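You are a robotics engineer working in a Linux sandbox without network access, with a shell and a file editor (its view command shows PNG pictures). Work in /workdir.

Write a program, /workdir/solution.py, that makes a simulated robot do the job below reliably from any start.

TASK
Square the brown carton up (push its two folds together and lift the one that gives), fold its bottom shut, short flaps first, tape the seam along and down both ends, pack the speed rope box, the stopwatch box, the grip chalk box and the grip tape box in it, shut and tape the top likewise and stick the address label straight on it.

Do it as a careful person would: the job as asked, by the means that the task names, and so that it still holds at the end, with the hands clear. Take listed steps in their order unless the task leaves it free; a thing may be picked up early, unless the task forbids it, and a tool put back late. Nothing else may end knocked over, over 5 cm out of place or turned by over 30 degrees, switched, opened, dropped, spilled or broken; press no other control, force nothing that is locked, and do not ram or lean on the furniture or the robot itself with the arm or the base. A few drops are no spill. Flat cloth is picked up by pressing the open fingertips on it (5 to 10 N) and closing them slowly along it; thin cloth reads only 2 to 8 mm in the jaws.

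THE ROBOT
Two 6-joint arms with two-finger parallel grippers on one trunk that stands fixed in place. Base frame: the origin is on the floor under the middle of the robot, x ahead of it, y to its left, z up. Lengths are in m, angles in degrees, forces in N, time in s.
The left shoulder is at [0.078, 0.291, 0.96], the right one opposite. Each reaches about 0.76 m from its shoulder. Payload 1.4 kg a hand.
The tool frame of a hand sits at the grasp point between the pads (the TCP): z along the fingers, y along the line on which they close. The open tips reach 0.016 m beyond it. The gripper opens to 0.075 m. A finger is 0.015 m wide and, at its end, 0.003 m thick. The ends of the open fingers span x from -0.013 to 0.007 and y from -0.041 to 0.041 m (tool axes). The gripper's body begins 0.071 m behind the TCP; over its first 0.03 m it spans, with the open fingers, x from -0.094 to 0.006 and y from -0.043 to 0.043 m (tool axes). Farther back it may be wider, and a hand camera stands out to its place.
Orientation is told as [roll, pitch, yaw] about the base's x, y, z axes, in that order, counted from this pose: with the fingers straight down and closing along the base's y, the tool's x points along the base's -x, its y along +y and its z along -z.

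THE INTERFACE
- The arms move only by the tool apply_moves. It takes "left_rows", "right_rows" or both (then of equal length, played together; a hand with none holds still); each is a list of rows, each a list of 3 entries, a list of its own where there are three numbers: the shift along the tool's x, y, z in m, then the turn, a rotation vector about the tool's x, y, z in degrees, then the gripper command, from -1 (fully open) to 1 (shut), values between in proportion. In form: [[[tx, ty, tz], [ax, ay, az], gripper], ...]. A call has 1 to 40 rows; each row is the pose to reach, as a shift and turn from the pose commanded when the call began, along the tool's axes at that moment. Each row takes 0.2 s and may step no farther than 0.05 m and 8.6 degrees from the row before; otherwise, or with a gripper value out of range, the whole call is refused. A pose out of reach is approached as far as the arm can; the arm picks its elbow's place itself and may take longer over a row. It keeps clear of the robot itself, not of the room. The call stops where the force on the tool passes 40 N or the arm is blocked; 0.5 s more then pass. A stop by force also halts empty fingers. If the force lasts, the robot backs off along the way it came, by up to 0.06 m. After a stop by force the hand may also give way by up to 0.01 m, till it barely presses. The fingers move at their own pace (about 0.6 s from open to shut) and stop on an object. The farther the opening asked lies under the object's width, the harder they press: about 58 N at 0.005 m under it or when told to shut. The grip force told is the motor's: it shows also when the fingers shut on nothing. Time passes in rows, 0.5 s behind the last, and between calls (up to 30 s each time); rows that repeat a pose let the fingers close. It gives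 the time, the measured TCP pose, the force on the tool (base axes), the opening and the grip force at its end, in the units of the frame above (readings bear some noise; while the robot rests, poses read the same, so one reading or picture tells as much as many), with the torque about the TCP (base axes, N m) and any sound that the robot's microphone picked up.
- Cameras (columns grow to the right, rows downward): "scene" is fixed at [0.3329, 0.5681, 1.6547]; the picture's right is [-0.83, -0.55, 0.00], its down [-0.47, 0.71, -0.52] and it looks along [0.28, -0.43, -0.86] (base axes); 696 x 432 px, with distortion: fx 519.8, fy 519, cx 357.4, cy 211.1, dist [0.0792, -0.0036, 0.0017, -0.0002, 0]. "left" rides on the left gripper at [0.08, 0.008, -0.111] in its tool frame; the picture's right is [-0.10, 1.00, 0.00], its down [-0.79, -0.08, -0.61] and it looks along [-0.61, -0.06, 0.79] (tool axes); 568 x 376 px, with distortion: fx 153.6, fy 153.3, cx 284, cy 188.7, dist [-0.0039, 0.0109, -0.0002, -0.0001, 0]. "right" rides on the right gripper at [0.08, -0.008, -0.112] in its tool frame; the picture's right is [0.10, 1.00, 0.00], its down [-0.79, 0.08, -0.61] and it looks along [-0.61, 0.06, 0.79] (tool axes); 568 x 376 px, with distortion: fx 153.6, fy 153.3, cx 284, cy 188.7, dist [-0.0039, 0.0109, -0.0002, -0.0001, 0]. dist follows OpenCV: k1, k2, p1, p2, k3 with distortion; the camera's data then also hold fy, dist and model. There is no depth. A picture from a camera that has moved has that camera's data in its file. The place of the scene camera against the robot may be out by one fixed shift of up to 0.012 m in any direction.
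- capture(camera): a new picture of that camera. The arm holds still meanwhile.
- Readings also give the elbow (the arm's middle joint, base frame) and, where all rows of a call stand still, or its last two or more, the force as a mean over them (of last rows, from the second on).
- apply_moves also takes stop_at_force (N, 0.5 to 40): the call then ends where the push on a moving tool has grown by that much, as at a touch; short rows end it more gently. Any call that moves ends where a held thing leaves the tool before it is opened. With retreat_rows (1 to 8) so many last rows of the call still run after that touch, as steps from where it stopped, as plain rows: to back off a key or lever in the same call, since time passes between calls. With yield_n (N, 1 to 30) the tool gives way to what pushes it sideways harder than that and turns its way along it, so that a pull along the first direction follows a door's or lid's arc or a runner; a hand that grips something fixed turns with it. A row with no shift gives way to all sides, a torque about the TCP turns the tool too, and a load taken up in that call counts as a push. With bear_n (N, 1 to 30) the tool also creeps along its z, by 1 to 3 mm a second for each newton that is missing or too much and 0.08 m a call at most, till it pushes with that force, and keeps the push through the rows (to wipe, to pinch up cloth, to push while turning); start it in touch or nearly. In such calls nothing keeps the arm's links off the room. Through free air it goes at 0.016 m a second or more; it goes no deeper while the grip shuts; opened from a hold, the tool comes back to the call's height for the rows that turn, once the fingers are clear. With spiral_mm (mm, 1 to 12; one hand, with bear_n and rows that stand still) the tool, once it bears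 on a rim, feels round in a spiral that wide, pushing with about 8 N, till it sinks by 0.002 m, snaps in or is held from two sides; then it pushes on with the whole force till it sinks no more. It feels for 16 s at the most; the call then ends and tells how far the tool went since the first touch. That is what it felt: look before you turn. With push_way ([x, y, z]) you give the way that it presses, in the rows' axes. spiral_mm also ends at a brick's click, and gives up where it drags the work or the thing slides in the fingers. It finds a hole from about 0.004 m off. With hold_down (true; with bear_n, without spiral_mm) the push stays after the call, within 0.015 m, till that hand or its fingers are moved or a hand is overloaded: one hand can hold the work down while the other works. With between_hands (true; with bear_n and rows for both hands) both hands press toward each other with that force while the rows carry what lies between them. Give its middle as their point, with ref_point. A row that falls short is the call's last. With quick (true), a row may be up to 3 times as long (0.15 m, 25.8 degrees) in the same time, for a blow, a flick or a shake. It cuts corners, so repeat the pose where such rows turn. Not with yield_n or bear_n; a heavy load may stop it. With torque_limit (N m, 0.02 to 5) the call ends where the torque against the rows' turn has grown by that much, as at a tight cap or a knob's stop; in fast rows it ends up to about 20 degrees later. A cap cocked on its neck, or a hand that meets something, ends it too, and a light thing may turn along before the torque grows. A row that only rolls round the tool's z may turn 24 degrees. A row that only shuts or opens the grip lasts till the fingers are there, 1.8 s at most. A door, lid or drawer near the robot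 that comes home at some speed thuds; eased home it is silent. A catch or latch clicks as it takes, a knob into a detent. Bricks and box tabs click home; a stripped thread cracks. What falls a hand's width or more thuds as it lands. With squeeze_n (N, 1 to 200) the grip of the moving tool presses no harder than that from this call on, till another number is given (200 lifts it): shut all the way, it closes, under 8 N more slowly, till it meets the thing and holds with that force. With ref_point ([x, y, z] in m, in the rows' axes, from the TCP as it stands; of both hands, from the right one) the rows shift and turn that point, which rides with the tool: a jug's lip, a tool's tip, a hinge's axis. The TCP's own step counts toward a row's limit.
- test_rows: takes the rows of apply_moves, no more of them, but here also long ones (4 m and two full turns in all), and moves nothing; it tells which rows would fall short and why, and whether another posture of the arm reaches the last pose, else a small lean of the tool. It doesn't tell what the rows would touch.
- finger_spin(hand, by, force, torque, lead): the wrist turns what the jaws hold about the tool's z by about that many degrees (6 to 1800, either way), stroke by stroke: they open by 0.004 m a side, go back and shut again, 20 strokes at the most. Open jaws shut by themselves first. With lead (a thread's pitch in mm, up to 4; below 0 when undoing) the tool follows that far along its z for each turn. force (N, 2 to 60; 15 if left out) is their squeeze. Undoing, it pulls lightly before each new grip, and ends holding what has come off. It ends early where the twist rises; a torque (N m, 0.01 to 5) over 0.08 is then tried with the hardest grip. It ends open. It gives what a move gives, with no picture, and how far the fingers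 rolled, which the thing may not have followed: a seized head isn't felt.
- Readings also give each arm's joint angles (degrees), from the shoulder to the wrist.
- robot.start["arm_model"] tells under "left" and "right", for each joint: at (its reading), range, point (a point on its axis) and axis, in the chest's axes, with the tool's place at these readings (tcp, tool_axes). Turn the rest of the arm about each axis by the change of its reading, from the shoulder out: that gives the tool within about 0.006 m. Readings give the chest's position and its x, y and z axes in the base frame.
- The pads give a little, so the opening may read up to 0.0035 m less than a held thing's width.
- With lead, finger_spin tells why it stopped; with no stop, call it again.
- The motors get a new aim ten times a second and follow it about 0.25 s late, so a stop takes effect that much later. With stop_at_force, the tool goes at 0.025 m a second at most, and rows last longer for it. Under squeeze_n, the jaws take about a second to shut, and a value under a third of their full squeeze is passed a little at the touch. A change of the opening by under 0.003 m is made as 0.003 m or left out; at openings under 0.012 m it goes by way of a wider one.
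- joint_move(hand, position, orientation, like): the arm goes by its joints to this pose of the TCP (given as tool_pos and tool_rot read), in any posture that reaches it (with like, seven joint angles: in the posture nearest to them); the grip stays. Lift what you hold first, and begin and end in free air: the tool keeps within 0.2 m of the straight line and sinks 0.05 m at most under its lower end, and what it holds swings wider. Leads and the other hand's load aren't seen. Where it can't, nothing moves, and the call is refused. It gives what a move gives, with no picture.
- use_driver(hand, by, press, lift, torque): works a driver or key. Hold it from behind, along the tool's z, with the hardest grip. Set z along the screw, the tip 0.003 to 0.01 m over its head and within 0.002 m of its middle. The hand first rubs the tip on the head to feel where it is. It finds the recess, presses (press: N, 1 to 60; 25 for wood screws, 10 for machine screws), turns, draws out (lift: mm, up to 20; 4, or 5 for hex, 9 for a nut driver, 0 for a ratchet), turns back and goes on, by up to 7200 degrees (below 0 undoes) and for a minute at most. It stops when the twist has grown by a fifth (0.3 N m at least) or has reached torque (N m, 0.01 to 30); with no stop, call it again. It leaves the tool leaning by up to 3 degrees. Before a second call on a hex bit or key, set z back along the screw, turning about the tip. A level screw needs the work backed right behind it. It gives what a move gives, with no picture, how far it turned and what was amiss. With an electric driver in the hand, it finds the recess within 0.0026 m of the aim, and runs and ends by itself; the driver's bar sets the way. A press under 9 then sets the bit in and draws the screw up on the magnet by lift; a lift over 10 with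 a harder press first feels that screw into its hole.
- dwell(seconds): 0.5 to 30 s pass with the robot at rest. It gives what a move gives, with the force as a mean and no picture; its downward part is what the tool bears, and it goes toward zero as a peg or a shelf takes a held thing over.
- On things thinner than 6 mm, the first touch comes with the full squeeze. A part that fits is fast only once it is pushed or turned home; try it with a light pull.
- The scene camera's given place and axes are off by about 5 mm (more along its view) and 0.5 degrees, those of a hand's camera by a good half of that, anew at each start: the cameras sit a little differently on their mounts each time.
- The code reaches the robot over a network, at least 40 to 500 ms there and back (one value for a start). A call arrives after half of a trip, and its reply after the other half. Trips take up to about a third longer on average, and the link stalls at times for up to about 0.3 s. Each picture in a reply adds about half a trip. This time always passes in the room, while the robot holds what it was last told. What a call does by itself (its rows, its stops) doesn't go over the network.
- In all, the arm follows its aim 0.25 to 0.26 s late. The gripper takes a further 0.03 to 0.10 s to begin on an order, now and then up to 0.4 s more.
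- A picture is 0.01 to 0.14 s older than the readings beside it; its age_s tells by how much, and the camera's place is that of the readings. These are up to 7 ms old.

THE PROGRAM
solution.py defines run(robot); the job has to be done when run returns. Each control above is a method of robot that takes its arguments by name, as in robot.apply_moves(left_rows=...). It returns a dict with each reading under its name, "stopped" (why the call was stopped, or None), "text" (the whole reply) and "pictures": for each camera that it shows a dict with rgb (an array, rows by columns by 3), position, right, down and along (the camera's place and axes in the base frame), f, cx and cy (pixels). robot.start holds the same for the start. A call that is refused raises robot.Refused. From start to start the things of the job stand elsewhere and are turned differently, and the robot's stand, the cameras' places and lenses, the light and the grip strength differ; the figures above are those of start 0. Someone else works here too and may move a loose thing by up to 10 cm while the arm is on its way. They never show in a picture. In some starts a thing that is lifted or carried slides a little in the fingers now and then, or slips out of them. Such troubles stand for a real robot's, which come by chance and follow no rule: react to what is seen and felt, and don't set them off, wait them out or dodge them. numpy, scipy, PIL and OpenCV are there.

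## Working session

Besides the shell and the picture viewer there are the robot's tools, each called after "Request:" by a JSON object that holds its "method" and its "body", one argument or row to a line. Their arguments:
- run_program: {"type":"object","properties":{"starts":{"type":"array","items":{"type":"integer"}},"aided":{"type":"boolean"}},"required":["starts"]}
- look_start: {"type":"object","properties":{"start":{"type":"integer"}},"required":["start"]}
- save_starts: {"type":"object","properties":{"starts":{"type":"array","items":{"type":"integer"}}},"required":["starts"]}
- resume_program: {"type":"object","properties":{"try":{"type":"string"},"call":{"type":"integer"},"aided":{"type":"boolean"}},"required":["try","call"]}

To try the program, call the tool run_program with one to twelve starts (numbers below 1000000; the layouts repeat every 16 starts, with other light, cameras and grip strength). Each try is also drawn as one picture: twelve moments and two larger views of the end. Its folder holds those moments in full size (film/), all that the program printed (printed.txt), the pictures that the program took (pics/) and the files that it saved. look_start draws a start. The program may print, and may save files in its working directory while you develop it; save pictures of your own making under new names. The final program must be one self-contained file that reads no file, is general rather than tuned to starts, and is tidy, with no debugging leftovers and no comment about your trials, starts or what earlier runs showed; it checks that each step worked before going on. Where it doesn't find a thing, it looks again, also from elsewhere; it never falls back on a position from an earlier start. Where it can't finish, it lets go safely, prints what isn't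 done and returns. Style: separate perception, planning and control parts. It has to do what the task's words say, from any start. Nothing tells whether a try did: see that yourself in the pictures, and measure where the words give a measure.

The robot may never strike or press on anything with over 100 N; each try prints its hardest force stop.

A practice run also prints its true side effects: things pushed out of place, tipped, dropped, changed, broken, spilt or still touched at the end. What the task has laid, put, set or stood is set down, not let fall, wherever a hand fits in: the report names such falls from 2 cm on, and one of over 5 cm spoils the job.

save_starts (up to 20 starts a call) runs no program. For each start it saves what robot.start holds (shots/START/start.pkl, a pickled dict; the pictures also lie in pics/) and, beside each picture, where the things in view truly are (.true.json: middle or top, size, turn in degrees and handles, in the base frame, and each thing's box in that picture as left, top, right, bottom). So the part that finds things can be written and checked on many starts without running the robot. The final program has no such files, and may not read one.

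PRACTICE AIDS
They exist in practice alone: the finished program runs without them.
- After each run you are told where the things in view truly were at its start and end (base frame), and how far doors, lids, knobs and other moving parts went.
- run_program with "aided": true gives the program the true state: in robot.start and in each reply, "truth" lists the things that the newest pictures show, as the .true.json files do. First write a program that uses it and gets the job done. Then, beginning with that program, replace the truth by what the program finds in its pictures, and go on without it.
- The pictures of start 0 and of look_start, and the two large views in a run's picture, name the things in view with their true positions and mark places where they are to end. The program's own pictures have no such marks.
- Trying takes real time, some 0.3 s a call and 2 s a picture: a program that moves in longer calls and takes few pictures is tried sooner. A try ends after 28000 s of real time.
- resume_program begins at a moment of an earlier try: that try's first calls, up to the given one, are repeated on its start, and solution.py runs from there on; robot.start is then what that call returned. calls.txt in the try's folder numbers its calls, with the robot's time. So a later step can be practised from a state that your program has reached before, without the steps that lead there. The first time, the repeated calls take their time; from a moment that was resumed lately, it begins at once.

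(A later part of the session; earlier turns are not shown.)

```bash
cd /workdir; cat dev/src/20_gestures.py
```

```text
# =====================================================================================
# Planning: how the hands stand to the things
# =====================================================================================

class Way:
    """A waypoint: the tool's pose, the jaws' opening, and the force to exert at a point given in the tool's frame.

    What is left out stays as it was. A loose pose may lean as far as it takes to be within reach."""

    def __init__(self, pose=None, jaws=None, push=None, at=TIP, loose=False):
        self.pose, self.jaws, self.push, self.at, self.loose = pose, jaws, push, at, loose

    def __add__(self, shift):
        """The same waypoint somewhere else, in free air."""
        return Way(self.pose + shift, self.jaws, FREE, loose=True)

    def pushing(self, force):
        return Way(self.pose, self.jaws, force, self.at, self.loose)

    def pose_for(self, arm):
        return arm.eased(self.pose) if self.loose else self.pose


def shifted(moment, shift):
    """A moment gives the waypoints of one hand or both by name."""
    return {hand: way + shift for hand, way in moment.items()}


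def at_tip(point, R):
    return Pose(point - R @ TIP, R)


def pinch(carton, wall, toward, angle=0.0, offset=0.04, lean=45.0):
    """The jaws across a flap, with the hand leaning along its edge to the side that `toward` points to."""
    flap = carton.hinge(wall) @ Pose(FREE, rx(-angle))
    s = np.sign(flap.R[:, 0] @ toward)
    return flap @ Pose((s * offset, 0, 0.055), axes((-s * sind(lean), 0, -cosd(lean)), s * X))


def side_pinch(carton, hand, wall, angle=0.0):
    """A long flap held by the hand from its own side."""
    return pinch(carton, wall, SIDE[hand] * carton.pose.R[:, 0], angle)


def end_pinch(carton, wall, angle):
    """A long flap held at its near end, so that the hand can turn it shut; more upright while it is spread toward the trunk."""
    return pinch(carton, wall, -carton.pose.R[:, 0], angle, 0.083, np.interp(angle, (-60, -20), (56, 68)) if wall == 3 else 68)


def off_the_end(carton, pose):
    """The shift that takes the fingertips at this pose out beyond the near end of the long flaps."""
    return -(carton.pose.local(pose.at(TIP))[0] + 0.11) * carton.pose.R[:, 0]


def towing_pinch(carton, side=-1):
    return pinch(carton, 2, side * carton.pose.R[:, 1], 0, 0, 20)


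def packing_pinch(carton):
    """The left hand holds the near short flap, against the shove."""
    return pinch(carton, 2, carton.pose.R[:, 1], 0, 0.055, 55)


TOWING_HOLDS = [("right", towing_pinch), ("right", functools.partial(towing_pinch, side=1)), ("left", packing_pinch)]


class FlapPush:
    """A closed fingertip that shuts a flap (sign 1) or spreads it (-1).

    attitude(angle) is its rotation in the carton's frame, spot(angle) its place along the hinge and out from it."""

    def __init__(self, carton, wall, sign, attitude, spot=lambda angle: (0, 0.053)):
        self.carton, self.hinge, self.sign, self.attitude, self.spot = carton, carton.hinge(wall), sign, attitude, spot

    def normal(self, angle):
        return self.sign * self.hinge.R @ vec(0, cosd(angle), -sind(angle))

    def stand_off(self, angle, R):
        normal = self.normal(angle)
        return (0.001 + abs(normal @ R) @ (0.0075, 0.003, 0)) * normal

    def way(self, angle, moment=0.0, gap=0.0, beyond=0.0):
        R, normal, (along, radius) = self.carton.pose.R @ self.attitude(angle), self.normal(angle), self.spot(angle)
        point = self.hinge.at(along, (radius + beyond) * sind(angle), (radius + beyond) * cosd(angle))
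        return Way(at_tip(point - self.stand_off(angle, R) - gap * normal, R), SHUT, moment / radius * normal, loose=True)

    def angle(self, pose, about):
        """The flap's angle that follows from the hand's pose."""
        _, inward, up = self.hinge.local(pose.at(TIP) + self.stand_off(about, pose.R))
        return atand(inward, up)


def short_flap_push(carton, hand, aside=0.0):
    inward = -SIDE[hand] * X

    def attitude(angle):
        lean = np.interp(angle, (0, 90, 130, 150), (52, 45, 33, 20))
        return axes(sind(lean) * inward - cosd(lean) * Z, -Z - inward)

    return FlapPush(carton, 1 - SIDE[hand], 1, attitude, lambda angle: (-aside, np.interp(angle, (20, 110), (0.062, 0.05))))


def top_short_flap_pushes(carton):
    far = FlapPush(carton, 0, 1, lambda angle: ry(10) @ from_rpy(0, np.interp(angle, (0, 90, 128), (-36, -22, -15)), 90))
    return {"left": short_flap_push(carton, "left"), "right": far}


def long_flap_pushes(carton):
    return {"left": FlapPush(carton, 1, 1, lambda angle: axes((0.707, -0.55, -0.707), -Z), lambda angle: (0.022, 0.054)),
            "right": FlapPush(carton, 3, 1, lambda angle: axes((-0.2, 0.643, -0.766), -Z), lambda angle: (0.022, 0.054))}


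def covering_push(carton):
    """The right fingertip on the long flap that the left hand has turned."""
    return FlapPush(carton, 1, 1, lambda angle: rz(90) @ from_rpy(0, -25, 0), lambda angle: (-0.015, 0.056))


def spreading_pushes(carton):
    return {hand: FlapPush(carton, 2 + SIDE[hand], -1,
                           lambda angle, s=SIDE[hand]: from_rpy(s * np.interp(-angle, (0, 60, 90, 125), (6, 0, 0, 15)), -15, 0))
            for hand in HANDS}


def flaps_pushed(pushes, *arguments, **settings):
    return {hand: push.way(*arguments, **settings) for hand, push in pushes.items()}


def presser(carton):
    """The open fingertips on both short flaps."""
    return Way(carton.pose @ at_tip(vec(0, -0.018, 0.046), rz(90) @ from_rpy(0, -25, 0)), WIDE)


def astride(carton, angle, aside=False, force=0.0):
    """The open fingertips on both long flaps, near the end at which the tape is cut; set aside, they follow the left flap and push it."""
    span = 2 * (0.076 - 0.052 * sind(angle) + 0.002 * cosd(angle))
    point = vec(-0.06, aside * max(0, span - WIDE) / 2, 0.053 + 0.052 * cosd(angle))
    pose = at_tip(point, axes((sind(40), 0, -cosd(40)), -Z))
    return Way(carton.pose @ pose, min(span, WIDE), -force * carton.pose.R @ vec(0, cosd(angle), sind(angle)),
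               pose.local(point + aside * min(span, WIDE) / 2 * Y))


def holding_down(carton):
    """The force of the hand astride the seam, a little along its fingers to spare the wrist."""
    return carton.pose.R @ vec(2.7, 0, -16)


def steadying(carton):
    """A closed fingertip beside the tape, clear of the gun's way."""
    return Way(carton.pose @ at_tip(vec(-0.04, 0.052, 0.05), axes((0.433, -0.75, -0.5), -Z) @ rz(270)), SHUT, -12 * Z)


def by_the_sides(carton, point, pitch, force=0.0, gap=0.0, roll=40):
    """Both closed fingertips on the long walls, on the line across the carton through this point."""
    R = rz(carton.heading)
    return {hand: Way(at_tip(point - s * (0.08 + gap) * R[:, 1], R @ from_rpy(roll * s, pitch, 0)), SHUT, s * force * R[:, 1])
            for hand, s in SIDE.items()}


def fingertip_on(hand, point, push=FREE):
    return Way(at_tip(point, from_rpy(30 * SIDE[hand], -15, 0)), SHUT, push, loose=True)


class Squaring:
    """The left fingertip stops the left fold on the mat; the right hand pushes the other fold toward it and up.

    The flat carton gives only to a push at the height of its hinge, which is where the edge of one finger stands while the other
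    rests on the mat. Once it is a little open, the fold is taken between the open fingertips."""

    FLAT = 2.0

    def __init__(self, carton):
        self.floor = Pose((*carton.hinge(3).at(0, 0, -carton.HINGE[3])[:2], MAT), rz(carton.pose.yaw))
        self.facing, self.along = self.floor.R @ rz(90), self.floor.R[:, 0]
        self.flat = carton.shear < 15
        self.start = self.FLAT if self.flat else carton.shear

    def stop(self, gap=0.0, push=FREE):
        return Way(at_tip(self.floor.at(-0.104 - gap, 0, 0), self.facing @ from_rpy(-43, 0, 0)), SHUT, push, loose=True)

    def diagonal(self, shear):
        return self.floor.R @ unit(vec(0.2 + 0.15 * cosd(shear), 0, 0.15 * sind(shear)))

    def fold(self, shear, push=FREE, gap=0.0):
        if self.flat:
            jaws, roll, on_wall, at = 0.008, 40, vec(0.15 + gap, 0, 0), TIP + 0.007 * Y
        else:
            jaws, roll, at = 0.03, np.interp(shear, (90, 135), (36, 24)), TIP - 0.015 * Y
            on_wall = vec(0.137 + gap, 0, -np.interp(shear, (20, 50), (0.009, 0.004)) - gap * sind(shear))
        R = self.facing @ from_rpy(roll, -10 * (not self.flat), 0)
        return Way(Pose(self.floor.at(vec(0.1, 0, 0.0037) + ry(-shear) @ on_wall) - R @ at, R), jaws, push, at, loose=True)

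    def raising(self, shear, force=4.0):
        """It takes a great force to break the flat carton open, and little afterward."""
        force = np.interp(shear, (17, 26, 40, 80), (force, min(force, 12), 8, 4)) if self.flat else min(4, 1.5 + (shear - self.start) / 12)
        return {"left": self.stop(0, 0.85 * force * (self.diagonal(shear) @ self.along) * self.along - 8 * Z),
                "right": self.fold(shear, -force * self.diagonal(shear) - np.interp(shear, (self.FLAT, 6), (4, 0)) * Z)}

    def overbending(self, shear):
        """Pressed from above, the tube stays in place by itself."""
        return self.fold(shear, -1.2 * self.along - 5 * Z)

    def around(self, pressed=False):
        """Both hands a little way off the folds."""
        return {"left": self.stop(0.007, -8 * Z * pressed), "right": self.fold(self.start, -3 * Z * (pressed and self.flat), 0.012)}


class Erecting:
    """The right hand wedges the upper flap of the lying tube in its jaws, carries the tube tilted and stands it up over its far edge."""

    EDGE, DEPTH, SLOPE = vec(0, -0.077, -0.123), 0.031, 45
    STAGES = ((12, 0.1, 0), (22, 0.3, 0), (33, 0.7, 0.005), (33, 1, 0.005), (38, 1, 0), (50, 1, 0), (65, 1, 0), (80, 1, 0), (89, 1, 0))

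    def __init__(self, lying, standing):
        self.lying = lying
        self.feet = [Pose((*pose.at(self.EDGE)[:2], MAT), rz(pose.yaw)) for pose in (lying.pose, standing.pose)]

    def tilted(self, tilt, share, lift):
        foot = self.feet[0].blend(self.feet[1], share)
        R = foot.R @ rx(90 - tilt)
        return self.lying.but(pose=Pose(foot.p + lift * Z - R @ self.EDGE, R))

    def wedging(self, carton, tilt, opening=None):
        """The hand, no flatter than it can be, with the flap's edge on its lower finger."""
        angle = max(0, self.SLOPE - tilt)
        opening = opening or self.DEPTH * sind(angle) / cosd(angle)
        edge = carton.hinge(1) @ Pose(carton.FLAP * Z)
        return edge @ Pose(FREE, rx(angle)) @ (edge.inverse() @ side_pinch(carton, "right", 1) - opening / 2 * Y)

    def approach(self):
        out = self.lying.pose.R[:, 2]
        return [Way(self.wedging(self.lying, 0, opening) + far * out, opening) for opening, far in ((0.06, 0.04), (0.06, -0.002), (0.038, -0.004))]

    def ways(self):
        return [Way(self.wedging(self.tilted(*stage), stage[0]), SHUT, -np.interp(stage[0], (33, 50), (0, 2)) * Z) for stage in self.STAGES]


class Tumble:
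    """A quarter turn of the carton away from the robot, held between the fingertips at its centre of mass."""

    CENTRE = vec(0, 0, -0.012)

    def __init__(self, carton, place):
        self.carton = carton
        self.start, self.place = [Pose(there.pose.at(self.CENTRE), rz(there.heading)) for there in (carton, place)]

    def turned(self, angle, lift=0.0):
        base = self.start.blend(self.place, min(1, angle / 40))
        R = base.R @ ry(angle) @ self.start.R.T @ self.carton.pose.R
        height = -((self.carton.pose.local(self.carton.corners()) - self.CENTRE) @ R[2]).min()
        return self.carton.but(pose=Pose(vec(*base.p[:2], MAT + height + lift) - R @ self.CENTRE, R))

    def hold(self, angle, lift=0.0, force=9.0, gap=0.0):
        carton = self.turned(angle, lift)
        return by_the_sides(carton, carton.pose.at(self.CENTRE), min(angle, 85) - 70, force, gap)


class Taping:
    """The gun's way down the far end wall, along the seam and down the near one: rows of the roller's place along the
    seam and above the top, the gun's tilt, and the force along the seam and upward."""

    APPROACH = [(-0.14, 0.03, 70, 0, 0), (-0.135, -0.032, 85, 0, 0)]
    FIRST_WALL = [(-0.115, -0.032, 85, 5, 0), (-0.115, -0.005, 85, 5, 0), (-0.115, 0, 85, 1, 0), (-0.112, 0.024, 82, 0, 0)]
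    FIRST_HALF = [(-0.09, 0.022, 80, 0, 0), (-0.09, 0.012, 80, 0, -5), (-0.04, 0.012, 80, 1, -5), (0, 0.012, 80, 1, -5)]
    SECOND_HALF = [(0.05, 0.012, 60, 1, -5), (0.09, 0.012, 45, 1, -5), (0.097, 0.012, 42, 0, -1), (0.125, 0.02, 38, 0, 0)]
    LAST_WALL = [(0.125, -0.008, 36, 0, 0), (0.124, -0.022, 34, 0, 0), (0.115, -0.022, 34, -3.5, 0), (0.115, -0.043, 34, -3.5, 0)]
    CUT = [(0.115, -0.043, 42, -3, 0), (0.115, -0.043, 48, -3, 0), (0.117, -0.043, 55, -3, 0), (0.12, -0.043, 62, -3, 0)]

    def __init__(self, carton, grasp):
        self.top, self.grasp = carton.pose @ Pose(0.05 * Z, rz(180)), grasp

    def way(self, x, z, tilt, along, up):
        R = self.top.R @ np.column_stack([(-cosd(tilt), 0, -sind(tilt)), (-sind(tilt), 0, cosd(tilt)), Y])
        gun = Pose(self.top.at(x, 0, z) - R @ Gun.ROLLER, R)
        return Way(gun @ self.grasp, SHUT, self.top.R @ vec(along, 0, up), self.grasp.local(Gun.ROLLER))

    @staticmethod
    def leaving(tilt):
        return [(0.14, -0.043, tilt, 0, 0), (0.15, 0.03, 62, 0, 0)]

    def moments(self, rows, holder):
        """The gun's waypoints while the left hand holds the carton down against its pull."""
        return [{"right": self.way(*row), "left": holder.pushing(holder.push - 0.5 * row[3] * self.top.R[:, 0])} for row in rows]


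# Where the tool stands in the frame of what it holds.
GUN_CARRYING_GRASP = Pose((-0.058, -0.0177, -0.005), from_rpy(0, -30, 0))
GUN_TAPING_GRASP = Pose((-0.062, -0.0177, -0.005), from_rpy(0, 20, 180))


def box_grasp(box, offset, depth, lean):
    return at_tip(vec(offset, 0, box.size[2] / 2 - depth), from_rpy(0, lean, 0))


def box_holds(box):
    """Grasps with what they cost and the opening that they need, cheapest first. Skewed ones reach farther."""
    holds = []
    for lean, roll, twist, flip in itertools.product((0, -15, 15, 25, 35, 45, 50), (0, -10, 10, -20, 20), (0, -10, 10, -20, 20), (0, 180)):
        width = box.size[1] / cosd(twist) / cosd(roll)
        opening = width + (0.015 + 0.02 * sind(abs(lean))) * abs(sind(twist)) + 0.012
        height = max(box.size[2] - 0.02, 0.003 + opening / 2 * abs(sind(roll)) + 0.0075 * sind(abs(lean)))
        if opening <= WIDE and height + width / 2 * abs(sind(roll)) <= box.size[2] - 0.006:
            grasp = at_tip(vec(0, 0, height - box.size[2] / 2), rz(twist + flip) @ rx(roll) @ from_rpy(0, -lean, 0))
            holds.append((abs(lean) / 120 + (abs(roll) + abs(twist)) / 50, grasp, min(WIDE, opening + 0.01)))
    return sorted(holds, key=lambda hold: hold[0])


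def box_drags(arm, box):
    """The side of a closed fingertip on a box's top, from all sides and with what each way costs."""
    outward = atand(*(box.pose.p - arm.base.p)[1::-1])
    for lean, turn, spin in itertools.product((30, 38, 44, 50), range(-120, 121, 20), (90, -90)):
        out = rz(outward + turn) @ X
        R = rotation(lean * np.cross(out, Z)) @ from_rpy(0, 0, outward + turn + spin)
        yield lean / 60, box.pose.inverse() @ at_tip(box.pose.at(0, 0, box.size[2] / 2 + 0.002) - 0.008 * out * (not box.on_the_mat()), R)


def label_grasp(incline):
    return at_tip(vec(-0.03, 0, 0), axes((cosd(incline), 0, -sind(incline)), -Y))


class Packing:
    """The rope lies along the carton's left wall; the other boxes stand crosswise beside it, the lowest one last and in the middle.

    What is packed is given by name, in the carton's frame."""

    ORDER = ROPE, CHALK, TAPE, WATCH = "speed rope box", "grip chalk box", "grip tape box", "stopwatch box"
    PLACES = dict(zip(ORDER, ((-0.012, 0.008, 0), (0.037, -0.023, -90), (-0.037, -0.031, -90), (0, -0.033, -90))))
    FLOOR, TIPS = Carton.FLOOR, -0.011

    def __init__(self, carton, packed=None):
        self.frame, self.packed = carton.pose, packed or {}
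        self.level = max([0.036] + [box.corners()[:, 2].max() - self.FLOOR for box in self.packed.values()])

    @classmethod
    def grasp(cls, box):
        """Off the box's middle, so that the hand passes between the spread flaps."""
        return box_grasp(box, -0.045, 0.014, 8) if box.name == cls.ROPE else box_grasp(box, cls.PLACES[box.name][1] - cls.TIPS, 0.012, -9)

    def room_beside_rope(self):
        return self.packed[self.ROPE].corners()[:, 1].min() + (Carton.WIDTH - Carton.BOARD) / 2

    def gap(self):
        """The middle and the width of the room between the two outer boxes."""
        if self.TAPE not in self.packed:
            return 0.0, 0.0
        near, far = self.packed[self.TAPE].corners()[:, 0].max(), self.packed[self.CHALK].corners()[:, 0].min()
        return np.clip((near + far) / 2, -0.02, 0.02), far - near

    def place(self, box, height=0.0, share=1.0, aside=0.0):
        x, y, yaw = self.PLACES[box.name]
        x += self.gap()[0] * (box.name == self.WATCH)
        return self.frame @ Pose((share * x, y + aside, self.FLOOR + box.size[2] / 2 + height), rz(yaw))

    def descent(self, box, grasp):
        """Waypoints from above the flaps to the floor; the last but one is just above the other boxes."""
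        aside = 0.017 * (box.name != self.ROPE)
        stages = ((0.18, 0.5, aside), (0.1, 0.7, aside), (self.level + 0.014, 1, aside), (self.level + 0.01, 1, 0), (0.005, 1, 0))
        return [Way(self.place(box, *stage) @ grasp, SHUT, loose=True) for stage in stages]

    def crosswise(self, y, z, lean=-9.0, jaws=None, x=0.0):
        return Way(self.frame @ at_tip(vec(x, y, self.FLOOR + z), from_rpy(0, lean, -90)), jaws, loose=True)

    def way_out(self, x=0.0):
        """The last waypoint gives the camera a view of all that is inside."""
        return [self.crosswise(self.TIPS, height, x=x) for height in (self.level + 0.03, 0.19)]

    def shove(self):
        """The open fingers' backs push the rope to the wall."""
        rows = ((-0.015, 0.19, -9), (-0.02, 0.08, -9), (-0.03, 0.029, -13), (0, 0.028, -6), (0.036, 0.027, 2), (0, 0.03, -4))
        return [self.crosswise(*row, WIDE, 0.012) for row in rows]

    def parting(self):
        """The shut fingertips above the gap between the outer boxes, and in it."""
        return [self.crosswise(-0.022, height, -12, SHUT, self.gap()[0]) for height in (self.level + 0.014, 0.023)]


def label_place(carton):
    """On the near long flap, with its long side along the seam."""
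    return carton.pose @ Pose((0, -0.038, 0.05))


def label_shown(carton):
    """Over its place, with its face toward the left hand."""
    return label_place(carton) @ Pose(0.09 * Z, ry(30) @ rx(-45))


def label_press(place, x=0.025, y=0.0):
    return Way(at_tip(place.at(x, y, 0), axes((0, -sind(50), -cosd(50)), -Z)), SHUT, FREE, loose=True)
```

```bash
cd /workdir; sed -n 665,890p dev/src/40_skills.py; cat dev/src/60_job.py
```

```text
def turned_over(carton):
    """The carton that rests on its shut end, seen from its other end."""
    return Carton(carton.pose @ Pose(FREE, ry(180)), 180 - carton.shear, lower=(90,) * 4)


def tumbling_needs(carton):
    shapes, moments = [], []
    while carton.pose.R[2, 2] > -0.7:
        tumble = Tumble(carton, carton)
        shapes += [tumble.turned(0), tumble.turned(45)]
        moments += [tumble.hold(angle) for angle in (0, 90)]
        carton = tumble.turned(90)
    upright = turned_over(carton)
    return shapes + [upright.folded({1: -110, 3: -110})], moments + [flaps_pushed(spreading_pushes(upright), angle) for angle in (0, -124)]


def tumbling_place(worker):
    carton = worker.carton
    x, y, _ = vec(max(0.45, mat_front(worker) + 0.075), -0.07, 0) - carton.pose.at(Tumble.CENTRE)
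    return carton.varied(x, y, -carton.heading)


def tumble_once(worker):
    hands, carton = worker.hands, worker.carton
    tumble = Tumble(carton, worker.planner.station("carton", tumbling_place(worker), tumbling_needs))
    take_by_the_sides(worker, functools.partial(tumble.hold, 0, 0))
    hands.load.update(left=(0.45, TIP), right=(0.45, TIP))
    hands.together(*[tumble.hold(angle, 0.012) for angle in (0, 10, 20, 30, 40, 50, 60, 70, 80, 85)], speed=0.06, rest=2)
    worker.things["carton"] = tumble.turned(90)
    leave_the_sides(worker, functools.partial(tumble.hold, 90, 0))
    worker.look("carton", tumble.turned(90), tumble.turned(0), carton)


def spread_long_flaps(worker):
    hands, pushes = worker.hands, spreading_pushes(worker.carton)
    start = max(worker.carton.upper[1::2])
    worker.go(**flaps_pushed(pushes, start, gap=0.002, beyond=0.067))
    hands.together(flaps_pushed(pushes, start, gap=0.009, beyond=0.027), flaps_pushed(pushes, start, gap=0.009), speed=0.05)
    swing(hands, pushes, start, -124)
    hands.together(flaps_pushed(pushes, -100, 0.1), flaps_pushed(pushes, -75), flaps_pushed(pushes, -60),
                   flaps_pushed(pushes, -60, gap=0.03, beyond=0.017), speed=0.05)
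    look_at_flaps(worker, {1: -62, 3: -62})


def turn_over(worker):
    bring(worker, tumbling_place(worker), tumbling_needs, slide_by_the_sides, content=1)
    worker.until(lambda: worker.carton.pose.R[2, 2] < -0.9, lambda: tumble_once(worker), "turn the carton over", 5)
    worker.things["carton"] = turned_over(worker.carton)
    worker.until(lambda: max(worker.carton.upper[1::2]) < -45, lambda: spread_long_flaps(worker), "spread the long flaps")


def taking_needs(box):
    way = Way(box.pose @ Packing.grasp(box), WIDE)
    return [box], [{"right": way}]


def handing_needs(box):
    shapes, moments = taking_needs(box)
    return shapes, moments + [{"left": Way(box.pose @ box_grasp(box, 0, 0.02, -15), WIDE)}]


def facing_ahead(box):
    return box.put(*box.pose.p[:2], wrap(box.pose.yaw, 180))


def hand_over(worker, name):
    """Brings a box to where the right hand can take it as it is to be packed."""
    def spot():
        wish = box_at(worker, name, max(0.38, mat_front(worker) + 0.05), worker.carton.pose.p[1] + 0.235, 0)
        return worker.planner.station(name, wish, handing_needs, (0, 15, 30, -15))

    shift_box(worker, name, spot, lambda box: worker.planner.merit(name, facing_ahead(box), taking_needs) > 0.25, 8)


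def take_box(worker, name):
    hand_over(worker, name)
    if name not in worker.packed:
        box = worker.things[name] = facing_ahead(worker.things[name])
        worker.pick("right", name, Way(Packing.grasp(box), WIDE), box.size[1], 25)
        worker.hands.shift("right", 0.03 * Z)


def put_in(worker):
    hands, cargo = worker.hands, worker.cargo["right"]
    worker.go(right=Packing(worker.carton, worker.packed).descent(cargo.thing, cargo.grasp)[0])
    views = [worker.picture("right"), worker.view("left", worker.carton.corners(), [])]
    packing = Packing(worker.look("carton", hands=["left"], views=views), worker.packed)
    *above, floor = packing.descent(cargo.thing, worker.check_cargo("right", views))
    worker.park("left")
    hands.move("right", *above, speed=0.08, rest=2)
    hands.settle("right")
    hands.lower("right", floor)
    worker.release("right", None)
    on_others = hands.pose("right").p[2] > floor.pose.p[2] + 0.015
    worker.stow(cargo.thing.but(pose=packing.place(cargo.thing, 0.035 * on_others)))
    hands.set_jaws("right", cargo.thing.size[1] + 0.008)
    hands.move("right", Way(hands.target("right")) + 0.025 * Z, *packing.way_out())
    worker.look_inside()


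def shove_rope(worker):
    hands, packing = worker.hands, Packing(worker.carton, worker.packed)
    ways = packing.shove()
    worker.pinch("left", packing_pinch, 0.05 * Z)
    worker.go(right=ways[0])
    hands.move("right", *ways[1:3], speed=0.06, rest=2)
    hands.move("right", *ways[3:5], speed=0.03, rest=2)
    hands.move("right", ways[5], *packing.way_out(0.012))
    worker.unpinch("left", 0.04 * Z + 0.04 * worker.carton.pose.R[:, 1])
    worker.look_inside()


def part_boxes(worker):
    """Opens the jaws between two boxes, to make room for the last."""
    hands, packing = worker.hands, Packing(worker.carton, worker.packed)
    above, between = packing.parting()
    worker.go(right=packing.way_out()[-1])
    worker.park("left")
    hands.move("right", Way(jaws=SHUT), packing.way_out()[0], above, speed=0.08, rest=3)
    hands.settle("right")
    if packing.gap()[1] > 0.01 and hands.lower("right", between):
        hands.set_jaws("right", *np.arange(0.015, 0.076, 0.006))
        hands.move("right", Way(jaws=0.05))
    hands.move("right", *packing.way_out())
    worker.look_inside()


def packing_needs(carton):
    packing, moments = Packing(carton), [{"right": Way(towing_pinch(carton), SHUT)}]
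    for name in Packing.ORDER[:3]:
        box = Box(name, carton.pose)
        moments += [{"right": packing.descent(box, Packing.grasp(box))[k]} for k in (1, -1)]
    return [carton], moments + [{"right": way, "left": Way(packing_pinch(carton), SHUT)} for way in packing.shove()[2:5:2]]


def pack(worker):
    def packing():
        return Packing(worker.carton, worker.packed)

    wish = worker.carton.put(max(0.42, mat_front(worker) + 0.06), max(mat_right(worker) + 0.11, -0.26), 0)
    bring(worker, wish, packing_needs, functools.partial(tow, holds=TOWING_HOLDS, weight=Carton.WEIGHT), (0, 8, -8, 16), 1)
    for name in Packing.ORDER:
        with contextlib.suppress(Failed):  # without room on the floor, a box comes to rest on the others
            if name == Packing.CHALK:
                worker.until(lambda: packing().room_beside_rope() > 0.094, lambda: shove_rope(worker), "shove the rope to the wall")
            if name == Packing.WATCH:
                worker.until(lambda: packing().gap()[1] > 0.072, lambda: part_boxes(worker), "part the boxes", 2)
        worker.until(lambda: name in worker.packed, lambda: put_in(worker) if worker.cargo else take_box(worker, name), f"pack the {name}", 8)


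# =====================================================================================
# The job: the label
# =====================================================================================

def label_taking(label):
    """The right hand at the label that stands out of the feeder, and on its way back."""
    stages = ((0, 0), (0.02, 0.003), (0.05, 0.008), (0.09, 0.02))
    return [Way(label.pose @ label_grasp(25) + label.pose.R @ (-far, 0, high), SHUT) for far, high in stages]


def labelling_needs(worker, carton):
    place, taking = label_place(carton), [{"right": way} for way in label_taking(worker.things["label feeder"].label())]
    laying = {"right": Way(place @ label_grasp(35), SHUT), "left": label_press(place)}
    return [carton], [laying, side_hold(carton)], worker.planner.room_for([], taking)


def take_label(worker):
    hands, back = worker.hands, -worker.things["label feeder"].pose.R[:, 0]
    worker.go(right=Way(label_taking(worker.things["label feeder"].label())[0].pose, 0.03) + (0.05 * back + 0.06 * Z))
    label = worker.confirm("label feeder", "right").label()
    at, *away = label_taking(label)
    worker.descend("right", at.pose, 0.04 * back)
    worker.cargo["right"] = Cargo("address label", label, label_grasp(0), hands.grip("right", 15))
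    hands.move("right", *away, speed=0.03, rest=2)
    if lies_there(label, [worker.picture("right")], worker.things["label feeder"].blocks()[:1]):
        worker.release("right", None)
        raise Failed("the label stayed on the feeder")


def lay_label(worker):
    """The left fingertip tacks the label's free end down before the jaws let go."""
    hands, tilt = worker.hands, label_grasp(35) @ label_grasp(0).inverse()
    shown, views = Label(label_shown(worker.carton)), []
    worker.go(right=Way(shown.pose @ worker.cargo["right"].grasp, loose=True))
    for _ in range(2):
        views.append(worker.view("left", np.vstack([shown.corners()] * 4 + [worker.carton.corners()[:32]]), [], views, shown.pose.R[:, 2]))
    place = label_place(worker.look("carton", hands=["left"], views=views))
    pose = place @ tilt @ worker.check_cargo("right", views) + 0.008 * Z
    worker.go(right=Way(pose + 0.045 * Z, loose=True))
    worker.go(left=label_press(place) + (0.05 * Z + 0.06 * Y))
    worker.descend("right", pose, 0.035 * Z)
    hands.move("left", label_press(place) + 0.02 * Z, label_press(place), Way(push=-5 * Z), speed=0.05, rest=3)
    worker.release("right", Label(place))
    hands.set_jaws("right", 0.012)
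    hands.move("right", pose - 0.03 * place.R[:, 0], speed=0.03)
    hands.shift("right", 0.08 * Z - 0.03 * Y)
    worker.park("right")


def press_label(worker):
    hands, place = worker.hands, worker.things["address label"].pose
    if hands.target("left").gap(label_press(place).pose)[0] > 0.03:
        worker.go(left=label_press(place) + 0.04 * Z)
    for x, y in ((0, 0), (-0.028, 0.015), (-0.028, -0.015), (0.03, -0.015), (0.03, 0.015)):
        hands.move("left", Way(push=FREE), Way(hands.target("left")) + 0.012 * Z, label_press(place, x, y) + 0.012 * Z,
                   label_press(place, x, y), Way(push=-5 * Z), speed=0.05, rest=2)
    hands.move("left", Way(push=FREE), label_press(place) + 0.07 * Z)
    return worker.look("address label")


def stick_label(worker):
    pressed = []

    def laid():
        label = worker.things.get("address label")
        return label is not None and worker.carton.surrounds(label.pose.p) and label.pose.p[2] > worker.carton.pose.p[2] + 0.04

    wish = worker.carton.put(*worker.carton.pose.p[:2], 0)
    bring(worker, wish, functools.partial(labelling_needs, worker), slide_by_the_sides, (0, -10, 10, -20, 20), 0.8)
    worker.until(laid, lambda: (lay_label if worker.cargo else take_label)(worker), "lay the label on", 6)
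    worker.until(lambda: pressed, lambda: pressed.append(press_label(worker)), "press the label down", 2)
    if abs(wrap(pressed[0].pose.yaw - worker.carton.heading, 180)) > 6:
        raise Failed("the label is not straight")


# =====================================================================================
# The job as a whole
# =====================================================================================

STEPS = (("finding the things", Worker.survey), ("squaring the carton up", square_up), ("folding the bottom shut", fold_bottom),
         ("taping the bottom", tape_seam), ("turning the carton over", turn_over), ("packing the boxes", pack),
         ("folding the top shut", fold_top), ("taping the top", tape_seam), ("putting the tape gun back", return_gun),
         ("sticking the label on", stick_label))


def run(robot):
    worker = Worker(robot)
    for k, (_, step) in enumerate(STEPS):
        try:
            step(worker)
        except Exception as trouble:
            print(f"Stopped: {trouble}. Not done: {', '.join(what for what, _ in STEPS[k:])}.")
            break
    worker.finish()
```

```bash
cd /workdir; cat dev/src/12_tracking.py; cat dev/src/25_planning.py
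```

```text
# =====================================================================================
# Perception: following the things through the job
# =====================================================================================


def with_colours(thing, views, others):
    """The thing with its score taken against chance and raised by how well its colours fill it (`filled`)."""
    area, filled = colour_fill(thing.blocks(), views, others)
    bonus = (filled - 0.45 * area) / (0.012 if isinstance(thing, Carton) else 0.0048)
    return thing.but(score=thing.score - thing.chance + bonus, filled=filled / (area + 0.002))


def as_it_stands(thing, views, others):
    """The thing with a score for how well the views bear it out, just where it is."""
    edges = [Edges(view, thing.blocks(), others, 0.004) for view in views]
    offsets, weights = np.vstack([e.offsets for e in edges]), np.vstack([e.weights for e in edges])
    matched = match_edges(np.zeros(len(offsets)), offsets, weights, np.hypot(1.5, 2 * roughness(edges)))[0]
    return with_colours(thing.but(score=edge_score(matched), chance=chance_score(edges)), views, others)


def refit(thing, views, others, rounds=2):
    """The thing where the views show it, close to where it is taken to be."""
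    return with_colours(fit(thing.varied, thing.freedoms(), views, others, 0.016, rounds), views, others)


def doubted(thing, doubt):
    return thing.but(score=thing.score - doubt)


def seek_flaps(carton, views, others, flaps):
    """The carton with these upper flaps, each within its range, at the angles that suit the views best."""
    before = carton.upper
    for _ in range(2):
        for wall, (low, high) in flaps.items():
            angles = [before[wall], *np.linspace(low, high, 2 + int((high - low) / 8))]
            carton = max((doubted(as_it_stands(carton.folded({wall: angle}), views, others), min(abs(angle - before[wall]) / 8, 6))
                          for angle in angles), key=by_score)
        if abs(np.subtract(carton.upper, before)).max() < 20:
            break
    return carton


def recognise(guesses, views, known, extent, turns, flaps):
    """The best fit at one of the guesses or within an extent about the first; None if the views do not bear it out."""
    first, others = guesses[0], hulls(known)
    masked = [view.behind(others) for view in views]

    def tried(things, doubt):
        return [doubted(refit(thing, views, others, 1), doubt) for thing in things]

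    fits = tried(guesses, 0) + tried(first.other_shapes(), 1)
    for k, form in enumerate([first] + first.other_forms()):
        for place in search(form, masked, (extent, extent), np.arange(-turns, turns + 1, 6), places=2, each=2):
            fits += tried(place, 1 + 2 * k)
    fits += tried(max(fits, key=by_score).other_shapes(), 1)
    best = max((refit(found, views, others) for found in sorted(fits, key=by_score)[-3:]), key=by_score)
    if flaps:
        best = refit(seek_flaps(best, views, others, flaps), views, others)
    return best if best.support > best.SUPPORT * (1.4 if len(views) == 1 else 0.9) and best.filled > 0.3 else None


def fit_in_hand(thing, tool, views, others):
    """A thing, given in the tool's frame, where it has slid to between the jaws; None if the views do not show it."""
    def slid(x, y, z, *turn):
        return Pose((x, y, z), rotation(turn)) @ thing.pose

    found = fit(lambda *x: thing.but(pose=tool @ slid(*x), sliding=x), thing.PLAY, views, others, 0.016)
    return found.but(pose=slid(*np.multiply(found.sliding, (1, 0, 1, 0, 1, 0)))) if found.support > 0.2 else None


def lies_there(thing, views, others):
    """Whether the views plainly show the thing where it is taken to be."""
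    found = refit(thing, views, others)
    return found.support > 0.4 and found.filled > 0.5


def tape_track(carton, stretch):
    """Points across the tape's way (rows), from the near end wall (below -0.103) over the top to the far one, and their normals."""
    along, across = np.meshgrid(np.arange(*stretch, 0.005), (-0.058, -0.045, -0.008, 0.008, 0.045, 0.058), indexing="ij")
    down = np.maximum(0, abs(along) - 0.103)
    points = np.stack([np.clip(along, -0.103, 0.103), across, 0.05 - down], -1)
    return carton.pose.at(points), np.where(down[:, :1] > 0, np.sign(along[:, :1]) * X, Z) @ carton.pose.R.T


def bare_length(carton, views, hiding):
    """Over what length of its way, from 3 cm down one end wall to 3 cm down the other, the tape is plainly missing."""
    points, normals = tape_track(carton, (-0.135, 0.136))
    contrast, clear_of_corners = np.full(len(points), np.nan), abs(abs(np.arange(-0.135, 0.136, 0.005)) - 0.103) > 0.007
    for view in views:
        pixels, sight = view.project(points), view.pose.p - points[:, 2]
        faced = (sight * normals).sum(1) > 0.25 * np.linalg.norm(sight, axis=1)
        seen = view.behind(hiding).shows(points).all(1) & faced & (sample(view.rgb, pixels).min(-1).max(1) < 235)
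        tint = sample(view.tint(), pixels)
        stands_out = np.linalg.norm(tint[:, 2:4].mean(1) - tint[:, [0, 1, 4, 5]].mean(1), axis=1)
        contrast = np.fmax(contrast, np.where(seen & clear_of_corners, stands_out, np.nan))
    return 0.005 * (contrast < 0.1).sum()


def fit_contents(carton, view, packed):
    """The packed boxes, which are given and returned in the carton's frame, where a view from above shows them."""
    view, boxes = view.looking_in(), {name: box.but(pose=carton.pose @ box.pose) for name, box in packed.items()}
    within_walls, turns = view.behind(carton.blocks()), np.arange(-36, 37, 6)
    for name in [*reversed(packed), *list(packed)[1:]]:
        box, others = boxes[name], hulls([carton] + [box for other, box in boxes.items() if other != name])
        fits = [refit(box, [view], others)]
        for k, form in enumerate([box] + box.other_forms()):
            fits += [doubted(refit(guess, [view], others), 1 + 5 * k) for guess in next(search(form, [within_walls], (0.05, 0.05), turns, each=3))]
        boxes[name] = max(fits, key=by_score)
    return {name: box.but(pose=carton.pose.inverse() @ box.pose) for name, box in boxes.items()}


# =====================================================================================
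# Planning: places, grasps, viewpoints and routes
# =====================================================================================

HOME, PARK, HIGH = vec(5, 10, 85, 65, 90, 0), vec(-15, 10, 85, 65, 90, 0), vec(0, 5, 70, 60, 90, 0)
LOOKOUTS = [vec(*posture) for posture in itertools.product((-15, 0, 15, 30), (-10, 12, 35), (65, 85, 105), (25, 55, 80), (60, 90, 120), (0,))]
LOOKOUTS += [vec(*posture) for posture in itertools.product((-5, 5, 15), (45,), (55,), (30, 55), (60, 90), (-80,))]
SIDE_ZONE = Block(Pose((0.5, -0.855, TABLE)), (1.0, 0.4, 0.15))
NOTHING = np.zeros((0, 4))


def clearance(balls, obstacles):
    return (obstacles.distances(balls[:, :3]) - balls[:, 3]).min(initial=1.0)


def apart(first, second):
    """The gap between two arms' balls. The robot keeps a wide berth about its upper arms."""
    radii = [balls[:, 3] + 0.04 * (np.arange(len(balls)) >= len(balls) - 5) for balls in (first, second)]
    return (np.linalg.norm(first[:, None, :3] - second[:, :3], axis=-1) - radii[0][:, None] - radii[1]).min()


class Limb:
    """An arm as it stands, with its jaws' opening and the balls, in the tool's frame, of what it carries."""

    def __init__(self, arm, angles, jaws, cargo=NOTHING):
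        self.arm, self.angles, self.jaws, self.cargo = arm, angles, jaws, cargo

    def at(self, angles):
        return Limb(self.arm, angles, self.jaws, self.cargo)

    def balls(self):
        return np.vstack([placed(self.cargo, self.arm.tool(self.angles)), arm_balls(self.arm, self.angles, self.jaws)])

    def ways_off(self):
        """Postures above this one."""
        tool = self.arm.tool(self.angles)
        shifts = (0.05 * Z, 0.12 * Z, 0.04 * Z - 0.06 * tool.R[:, 2])
        postures = [self.arm.solve(self.arm.eased(tool + shift)) for shift in shifts]
        return [posture for posture in postures if self.arm.margin(posture) > 0]


class Planner:
    """Plans among the things as they were last seen. An ease of 1 is comfortable, one of 0 only just possible."""

    def __init__(self, arms, things):
        self.arms, self.things = arms, things

    def others(self, *names):
        return [thing for name, thing in self.things.items() if thing and name not in names + ("mat",)]

    def without(self, *names):
        return Planner(self.arms, {name: thing for name, thing in self.things.items() if name not in names})

    def obstacles(self, *without):
        return Blocks([SIDE_ZONE] + hulls(self.others(*without)))

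    def table(self):
        mat = self.things.get("mat") or Mat(Pose((0.35, 0, MAT)))
        return Blocks([Block(mat.pose @ Pose((0.5 - MAT_SIZE[0] / 2, 0, -0.1)), (1, 2, 0.2))])

    def overhang(self, thing):
        """What it counts against a place that the thing stands out over the table's front or left edge, or the carton over the mat."""
        local = self.things["mat"].pose.local(thing.footing())[:, :2]
        off_table = max(-local[:, 0].min() - MAT_SIZE[0] / 2, local[:, 1].max() - 0.43)
        off_mat = (abs(local) - MAT_SIZE[:2] / 2).max()
        return max(0, off_table - 0.03) / 0.03 + np.clip(off_mat - 0.03, 0, 0.05) / 0.25 * isinstance(thing, Carton)

    def foothold(self, way):
        """The ease of a fingertip that presses on the mat: it would catch on the mat's edge."""
        tip = self.things["mat"].pose.local(way.pose.at(TIP))
        if way.push is None or way.push[2] >= 0 or tip[2] > 0.01:
            return 1.0
        return 0.4 + max(-0.012, (MAT_SIZE[:2] / 2 - abs(tip[:2])).min()) / 0.03

    def room_for(self, shapes, moments):
        """Balls that cover these shapes, and the arms at these moments."""
        limbs = [Limb(self.arms[hand], self.arms[hand].solve(way.pose_for(self.arms[hand])), WIDE if way.jaws is None else way.jaws)
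                 for moment in moments for hand, way in moment.items()]
        return np.vstack([NOTHING] + [thing_balls(shape) for shape in shapes] + [limb.balls() for limb in limbs if limb.angles is not None])

    def ease(self, name, shapes, moments, room=NOTHING, enough=-9.0):
        """The ease with which these shapes of a thing, and the hands at these moments, fit in; gives up under `enough`.

        The shapes also have to leave some room free, which is given by balls."""
        obstacles, table, fingers = self.obstacles(name), self.table(), 2 * len(FINGER_BALLS)
        worst = min([1.0, clearance(room, Blocks(hulls(shapes))) / 0.02] + [clearance(thing_balls(shape), obstacles) / 0.012 for shape in shapes])
        for moment in moments:
            bodies = []
            for hand, way in moment.items():
                arm = self.arms[hand]
                pose = arm.eased(way.pose, 8) if way.loose else way.pose
                angles = arm.solve(pose)
                worst = min(worst, (arm.margin(angles) + 1) / 8, 1 - pose.gap(way.pose)[1] / 40)
                if worst < enough or angles is None:
                    return worst
                bodies.append(arm_balls(arm, angles, WIDE if way.jaws is None else way.jaws))
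                tips, rest = bodies[-1][:fingers], bodies[-1][fingers:]
                rising = np.vstack([bodies[-1][:fingers + len(BODY_BALLS)] + (0, 0, height, 0) for height in (0.035, 0.07)])
                room = min(clearance(np.vstack([tips, rising]), obstacles), clearance(rest, obstacles) - 0.005, clearance(rest, table))
                worst = min(worst, room / 0.012, self.foothold(way))
            if len(bodies) == 2:
                worst = min(worst, apart(*bodies) / 0.012)
        return worst

    def merit(self, name, thing, needs, enough=-9.0):
        """How good the thing's place is for needs(thing), which gives what ease() asks for."""
        overhang = self.overhang(thing)
        return -9.0 if 1 - overhang < enough else self.ease(name, *needs(thing), enough=enough + overhang) - overhang

    def station(self, name, wish, needs, turns=(0,), reach=0.12):
        """The thing at the best place near the wished one."""
        steps = np.arange(-reach, reach + 1e-6, 0.015)
        best, best_score = wish, -9.0
        for cost, *change in sorted((math.hypot(x, y) / 0.3 + abs(turn) / 70, x, y, turn) for x in steps for y in steps for turn in turns):
            if 1 - cost < best_score:
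                break
            score = self.merit(name, wish.varied(*change), needs, best_score + cost) - cost
            if score > best_score:
                best, best_score = wish.varied(*change), score
        return best

    def glide(self, name, thing, goal):
        """Poses by which a thing slides to its goal, clear of the others."""
        obstacles, balls = self.obstacles(name), placed(thing_balls(thing), thing.pose.inverse())
        first, last = [clearance(placed(balls, pose), obstacles) for pose in (thing.pose, goal.pose)]

        def slack(path):
            poses = [a.blend(b, t) for a, b in zip([thing.pose] + path, path) for t in np.linspace(0.1, 1, 10)]
            wanted = np.interp(np.linspace(0, 1, len(poses) + 1)[1:], (0, 0.4, 0.6, 1), np.minimum(0.012, (first, 1, 1, last)) - 0.002)
            return min(0, *(clearance(placed(balls, pose), obstacles) - least for pose, least in zip(poses, wanted)))

        path, halfway, steps = [goal.pose], (thing.pose.p + goal.pose.p) / 2, (-0.1, -0.05, -0.02, 0, 0.02, 0.05, 0.1)
        if slack(path) < 0:
            bends = sorted(itertools.product(steps[:-1], steps, (0.5, 0.1, 0.9)), key=lambda bend: math.hypot(*bend[:2]))
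            path = max([path] + [[Pose(halfway + (x, y, 0), thing.pose.blend(goal.pose, t).R), goal.pose] for x, y, t in bends], key=slack)
        return path

    def box_holds(self, name):
        """The ways to take hold of a box where it lies, best first: score, hand and grasp."""
        box, holds = self.things[name], []
        for cost, grasp, opening in box_holds(box):
            if holds and 1 - cost < holds[0][0] - 0.4:
                break
            for hand in HANDS:
                way = Way(box.pose @ grasp, opening)
                score = self.ease(name, [], [{hand: way}], enough=0.2)
                if score > 0.2:
                    holds = sorted(holds + [(score - cost, hand, Way(grasp, opening))], key=lambda hold: -hold[0])
        return holds

    def drag(self, name, spot):
        """The hand, its touch and the goal for drawing a box toward a spot; None if there is no way."""
        box, mat = self.things[name], self.things["mat"]
        step = [] if box.on_the_mat() else [mat.but(pose=mat.pose + 0.015 * Z)]
        obstacles, balls = Blocks([SIDE_ZONE] + hulls(self.others(name) + step)), thing_balls(box)

        def room(there):
            shift = np.r_[there.pose.p - box.pose.p, 0]
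            return min(clearance(balls + t * shift, obstacles) for t in np.linspace(0.1, 1, 10))

        def worth(there, cost, hand, touch):
            return self.ease(name, [], [{hand: Way(there.pose @ touch, SHUT)}], enough=-1) - cost

        def far(there):
            outreach = min(np.linalg.norm((there.pose.p - arm.base.p)[:2]) for arm in self.arms.values())
            return np.linalg.norm(there.pose.p - spot.pose.p) + 4 * max(0, outreach - 0.58)

        touches = [(cost, hand, touch) for hand, arm in self.arms.items() for cost, touch in box_drags(arm, box)
                   if arm.reaches(box.pose @ touch) > 1]
        touches = sorted(touches, key=lambda touch: -worth(box, *touch))[:12]
        goals = [box.varied(length * cosd(way), length * sind(way), 0) for way in range(0, 360, 15) for length in (0.02, 0.04, 0.07, 0.1)]
        for goal in sorted(goals, key=far):
            if not touches or far(goal) > far(box) - 0.008:
                return None
            if room(goal) > min(0.002, room(box) - 0.001):
                best = max(touches, key=lambda touch: min(worth(box, *touch), worth(goal, *touch)))
                if worth(goal, *best) > min(worth(box, *touches[0]), -0.6) - 0.3 > -2.2:
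                    return *best[1:], goal

    def route(self, limb, goal, other, other_at_last):
        """The postures by which an arm gets to its goal, and by how much it keeps more than the wanted clearance.

        Near its start and its goal, it may be as close to things as it has to be there."""
        obstacles, table, beside, arm = self.obstacles(), self.table(), other.balls(), limb.arm

        def room(angles, beside=beside):
            balls = limb.at(angles).balls()
            return min(clearance(balls, obstacles), clearance(balls, table), apart(balls, beside) + 0.005, (arm.margin(angles) + 3) / 100)

        ends = [(arm.tool(limb.angles).p, room(limb.angles) - 0.004), (arm.tool(goal).p, room(goal, other_at_last.balls()) - 0.004)]

        @functools.cache
        def slack(a, b):
            postures = np.linspace(nodes[a], nodes[b], 2 + int(abs(nodes[a] - nodes[b]).max() / 3))[1:]
            return min(room(q) - min(0.025, *(least + 0.1 * np.linalg.norm(arm.tool(q).p - p) for p, least in ends)) for q in postures)

        nodes, stages = [limb.angles, goal], []
        for postures in (limb.ways_off(), [HOME, PARK, HIGH], limb.at(goal).ways_off()):
            stages.append([()] + [(len(nodes) + k,) for k in range(len(postures))])
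            nodes += postures
        paths = sorted(((0, *sum(vias, ()), 1) for vias in itertools.product(*stages)),
                       key=lambda path: sum(abs(nodes[a] - nodes[b]) @ (2, 2, 1.5, 1, 1, 0.5) + 5 for a, b in zip(path, path[1:])))
        best = None
        for path in paths:
            least = min(slack(a, b) for a, b in zip(path, path[1:]))
            if best is None or least > best[1]:
                best = [nodes[k] for k in path[1:]], least
            if least >= 0:
                break
        return best

    def routes(self, limbs, goals):
        """The hands' routes in the order in which they are best taken, and their least slack; one may have to wait aside first."""
        best, orders = None, list(itertools.permutations(goals.items()))
        last = {hand: limb.at(goals.get(hand, limb.angles)) for hand, limb in limbs.items()}
        for legs in orders + [((order[1][0], PARK), *order) for order in orders if len(order) > 1]:
            now, plan, least = dict(limbs), [], 1.0
            for hand, goal in legs:
                postures, slack = self.route(now[hand], goal, now[OTHER[hand]], last[OTHER[hand]])
                now[hand], least = now[hand].at(goal), min(least, slack)
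                plan.append((hand, postures))
            if best is None or least > best[1] + 0.003 * (len(legs) > 2):
                best = plan, least
            if least >= 0:
                break
        return best

    def lookout(self, limb, other, lens, points, hiding, seen_from, facing=None):
        """The posture that shows these points best, past the hiding blocks and from elsewhere than the places seen from.

        They may be of a surface that is facing some way."""
        arm, lens, beside, hiding = limb.arm, copy.copy(lens), other.balls(), Blocks(hiding)

        def worth(angles):
            lens.pose = arm.tool(angles) @ arm.mount
            rays = points - lens.pose.p
            distances = np.linalg.norm(rays, axis=1)
            rays, centres = rays / distances[:, None], beside[:, :3] - lens.pose.p
            along = rays @ centres.T
            behind_arm = ((centres ** 2).sum(1) - along ** 2 < beside[:, 3] ** 2) & (along > 0) & (along < distances[:, None])
            seen = lens.shows(points) & ~behind_arm.any(1) & (hiding.hits(lens.pose.p, rays).min(0, initial=9) > distances)
            novelty = min([1.0] + [np.linalg.norm(lens.pose.p - place) / 0.2 for place in seen_from])
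            fullness = np.minimum(1, 0.25 / distances) * (1 if facing is None else np.maximum(0, -rays @ facing))
            return (seen * fullness).mean() * (0.2 + 0.8 * novelty) - abs(angles - limb.angles).max() / 600

        obstacles, table = self.obstacles(), self.table()
        for angles in sorted(LOOKOUTS + [limb.angles], key=worth, reverse=True):
            balls = limb.at(angles).balls()
            if angles is limb.angles or min(clearance(balls, obstacles), clearance(balls, table) - 0.03, apart(balls, beside),
                                            arm.margin(angles) / 200) > 0.04:
                return angles
```

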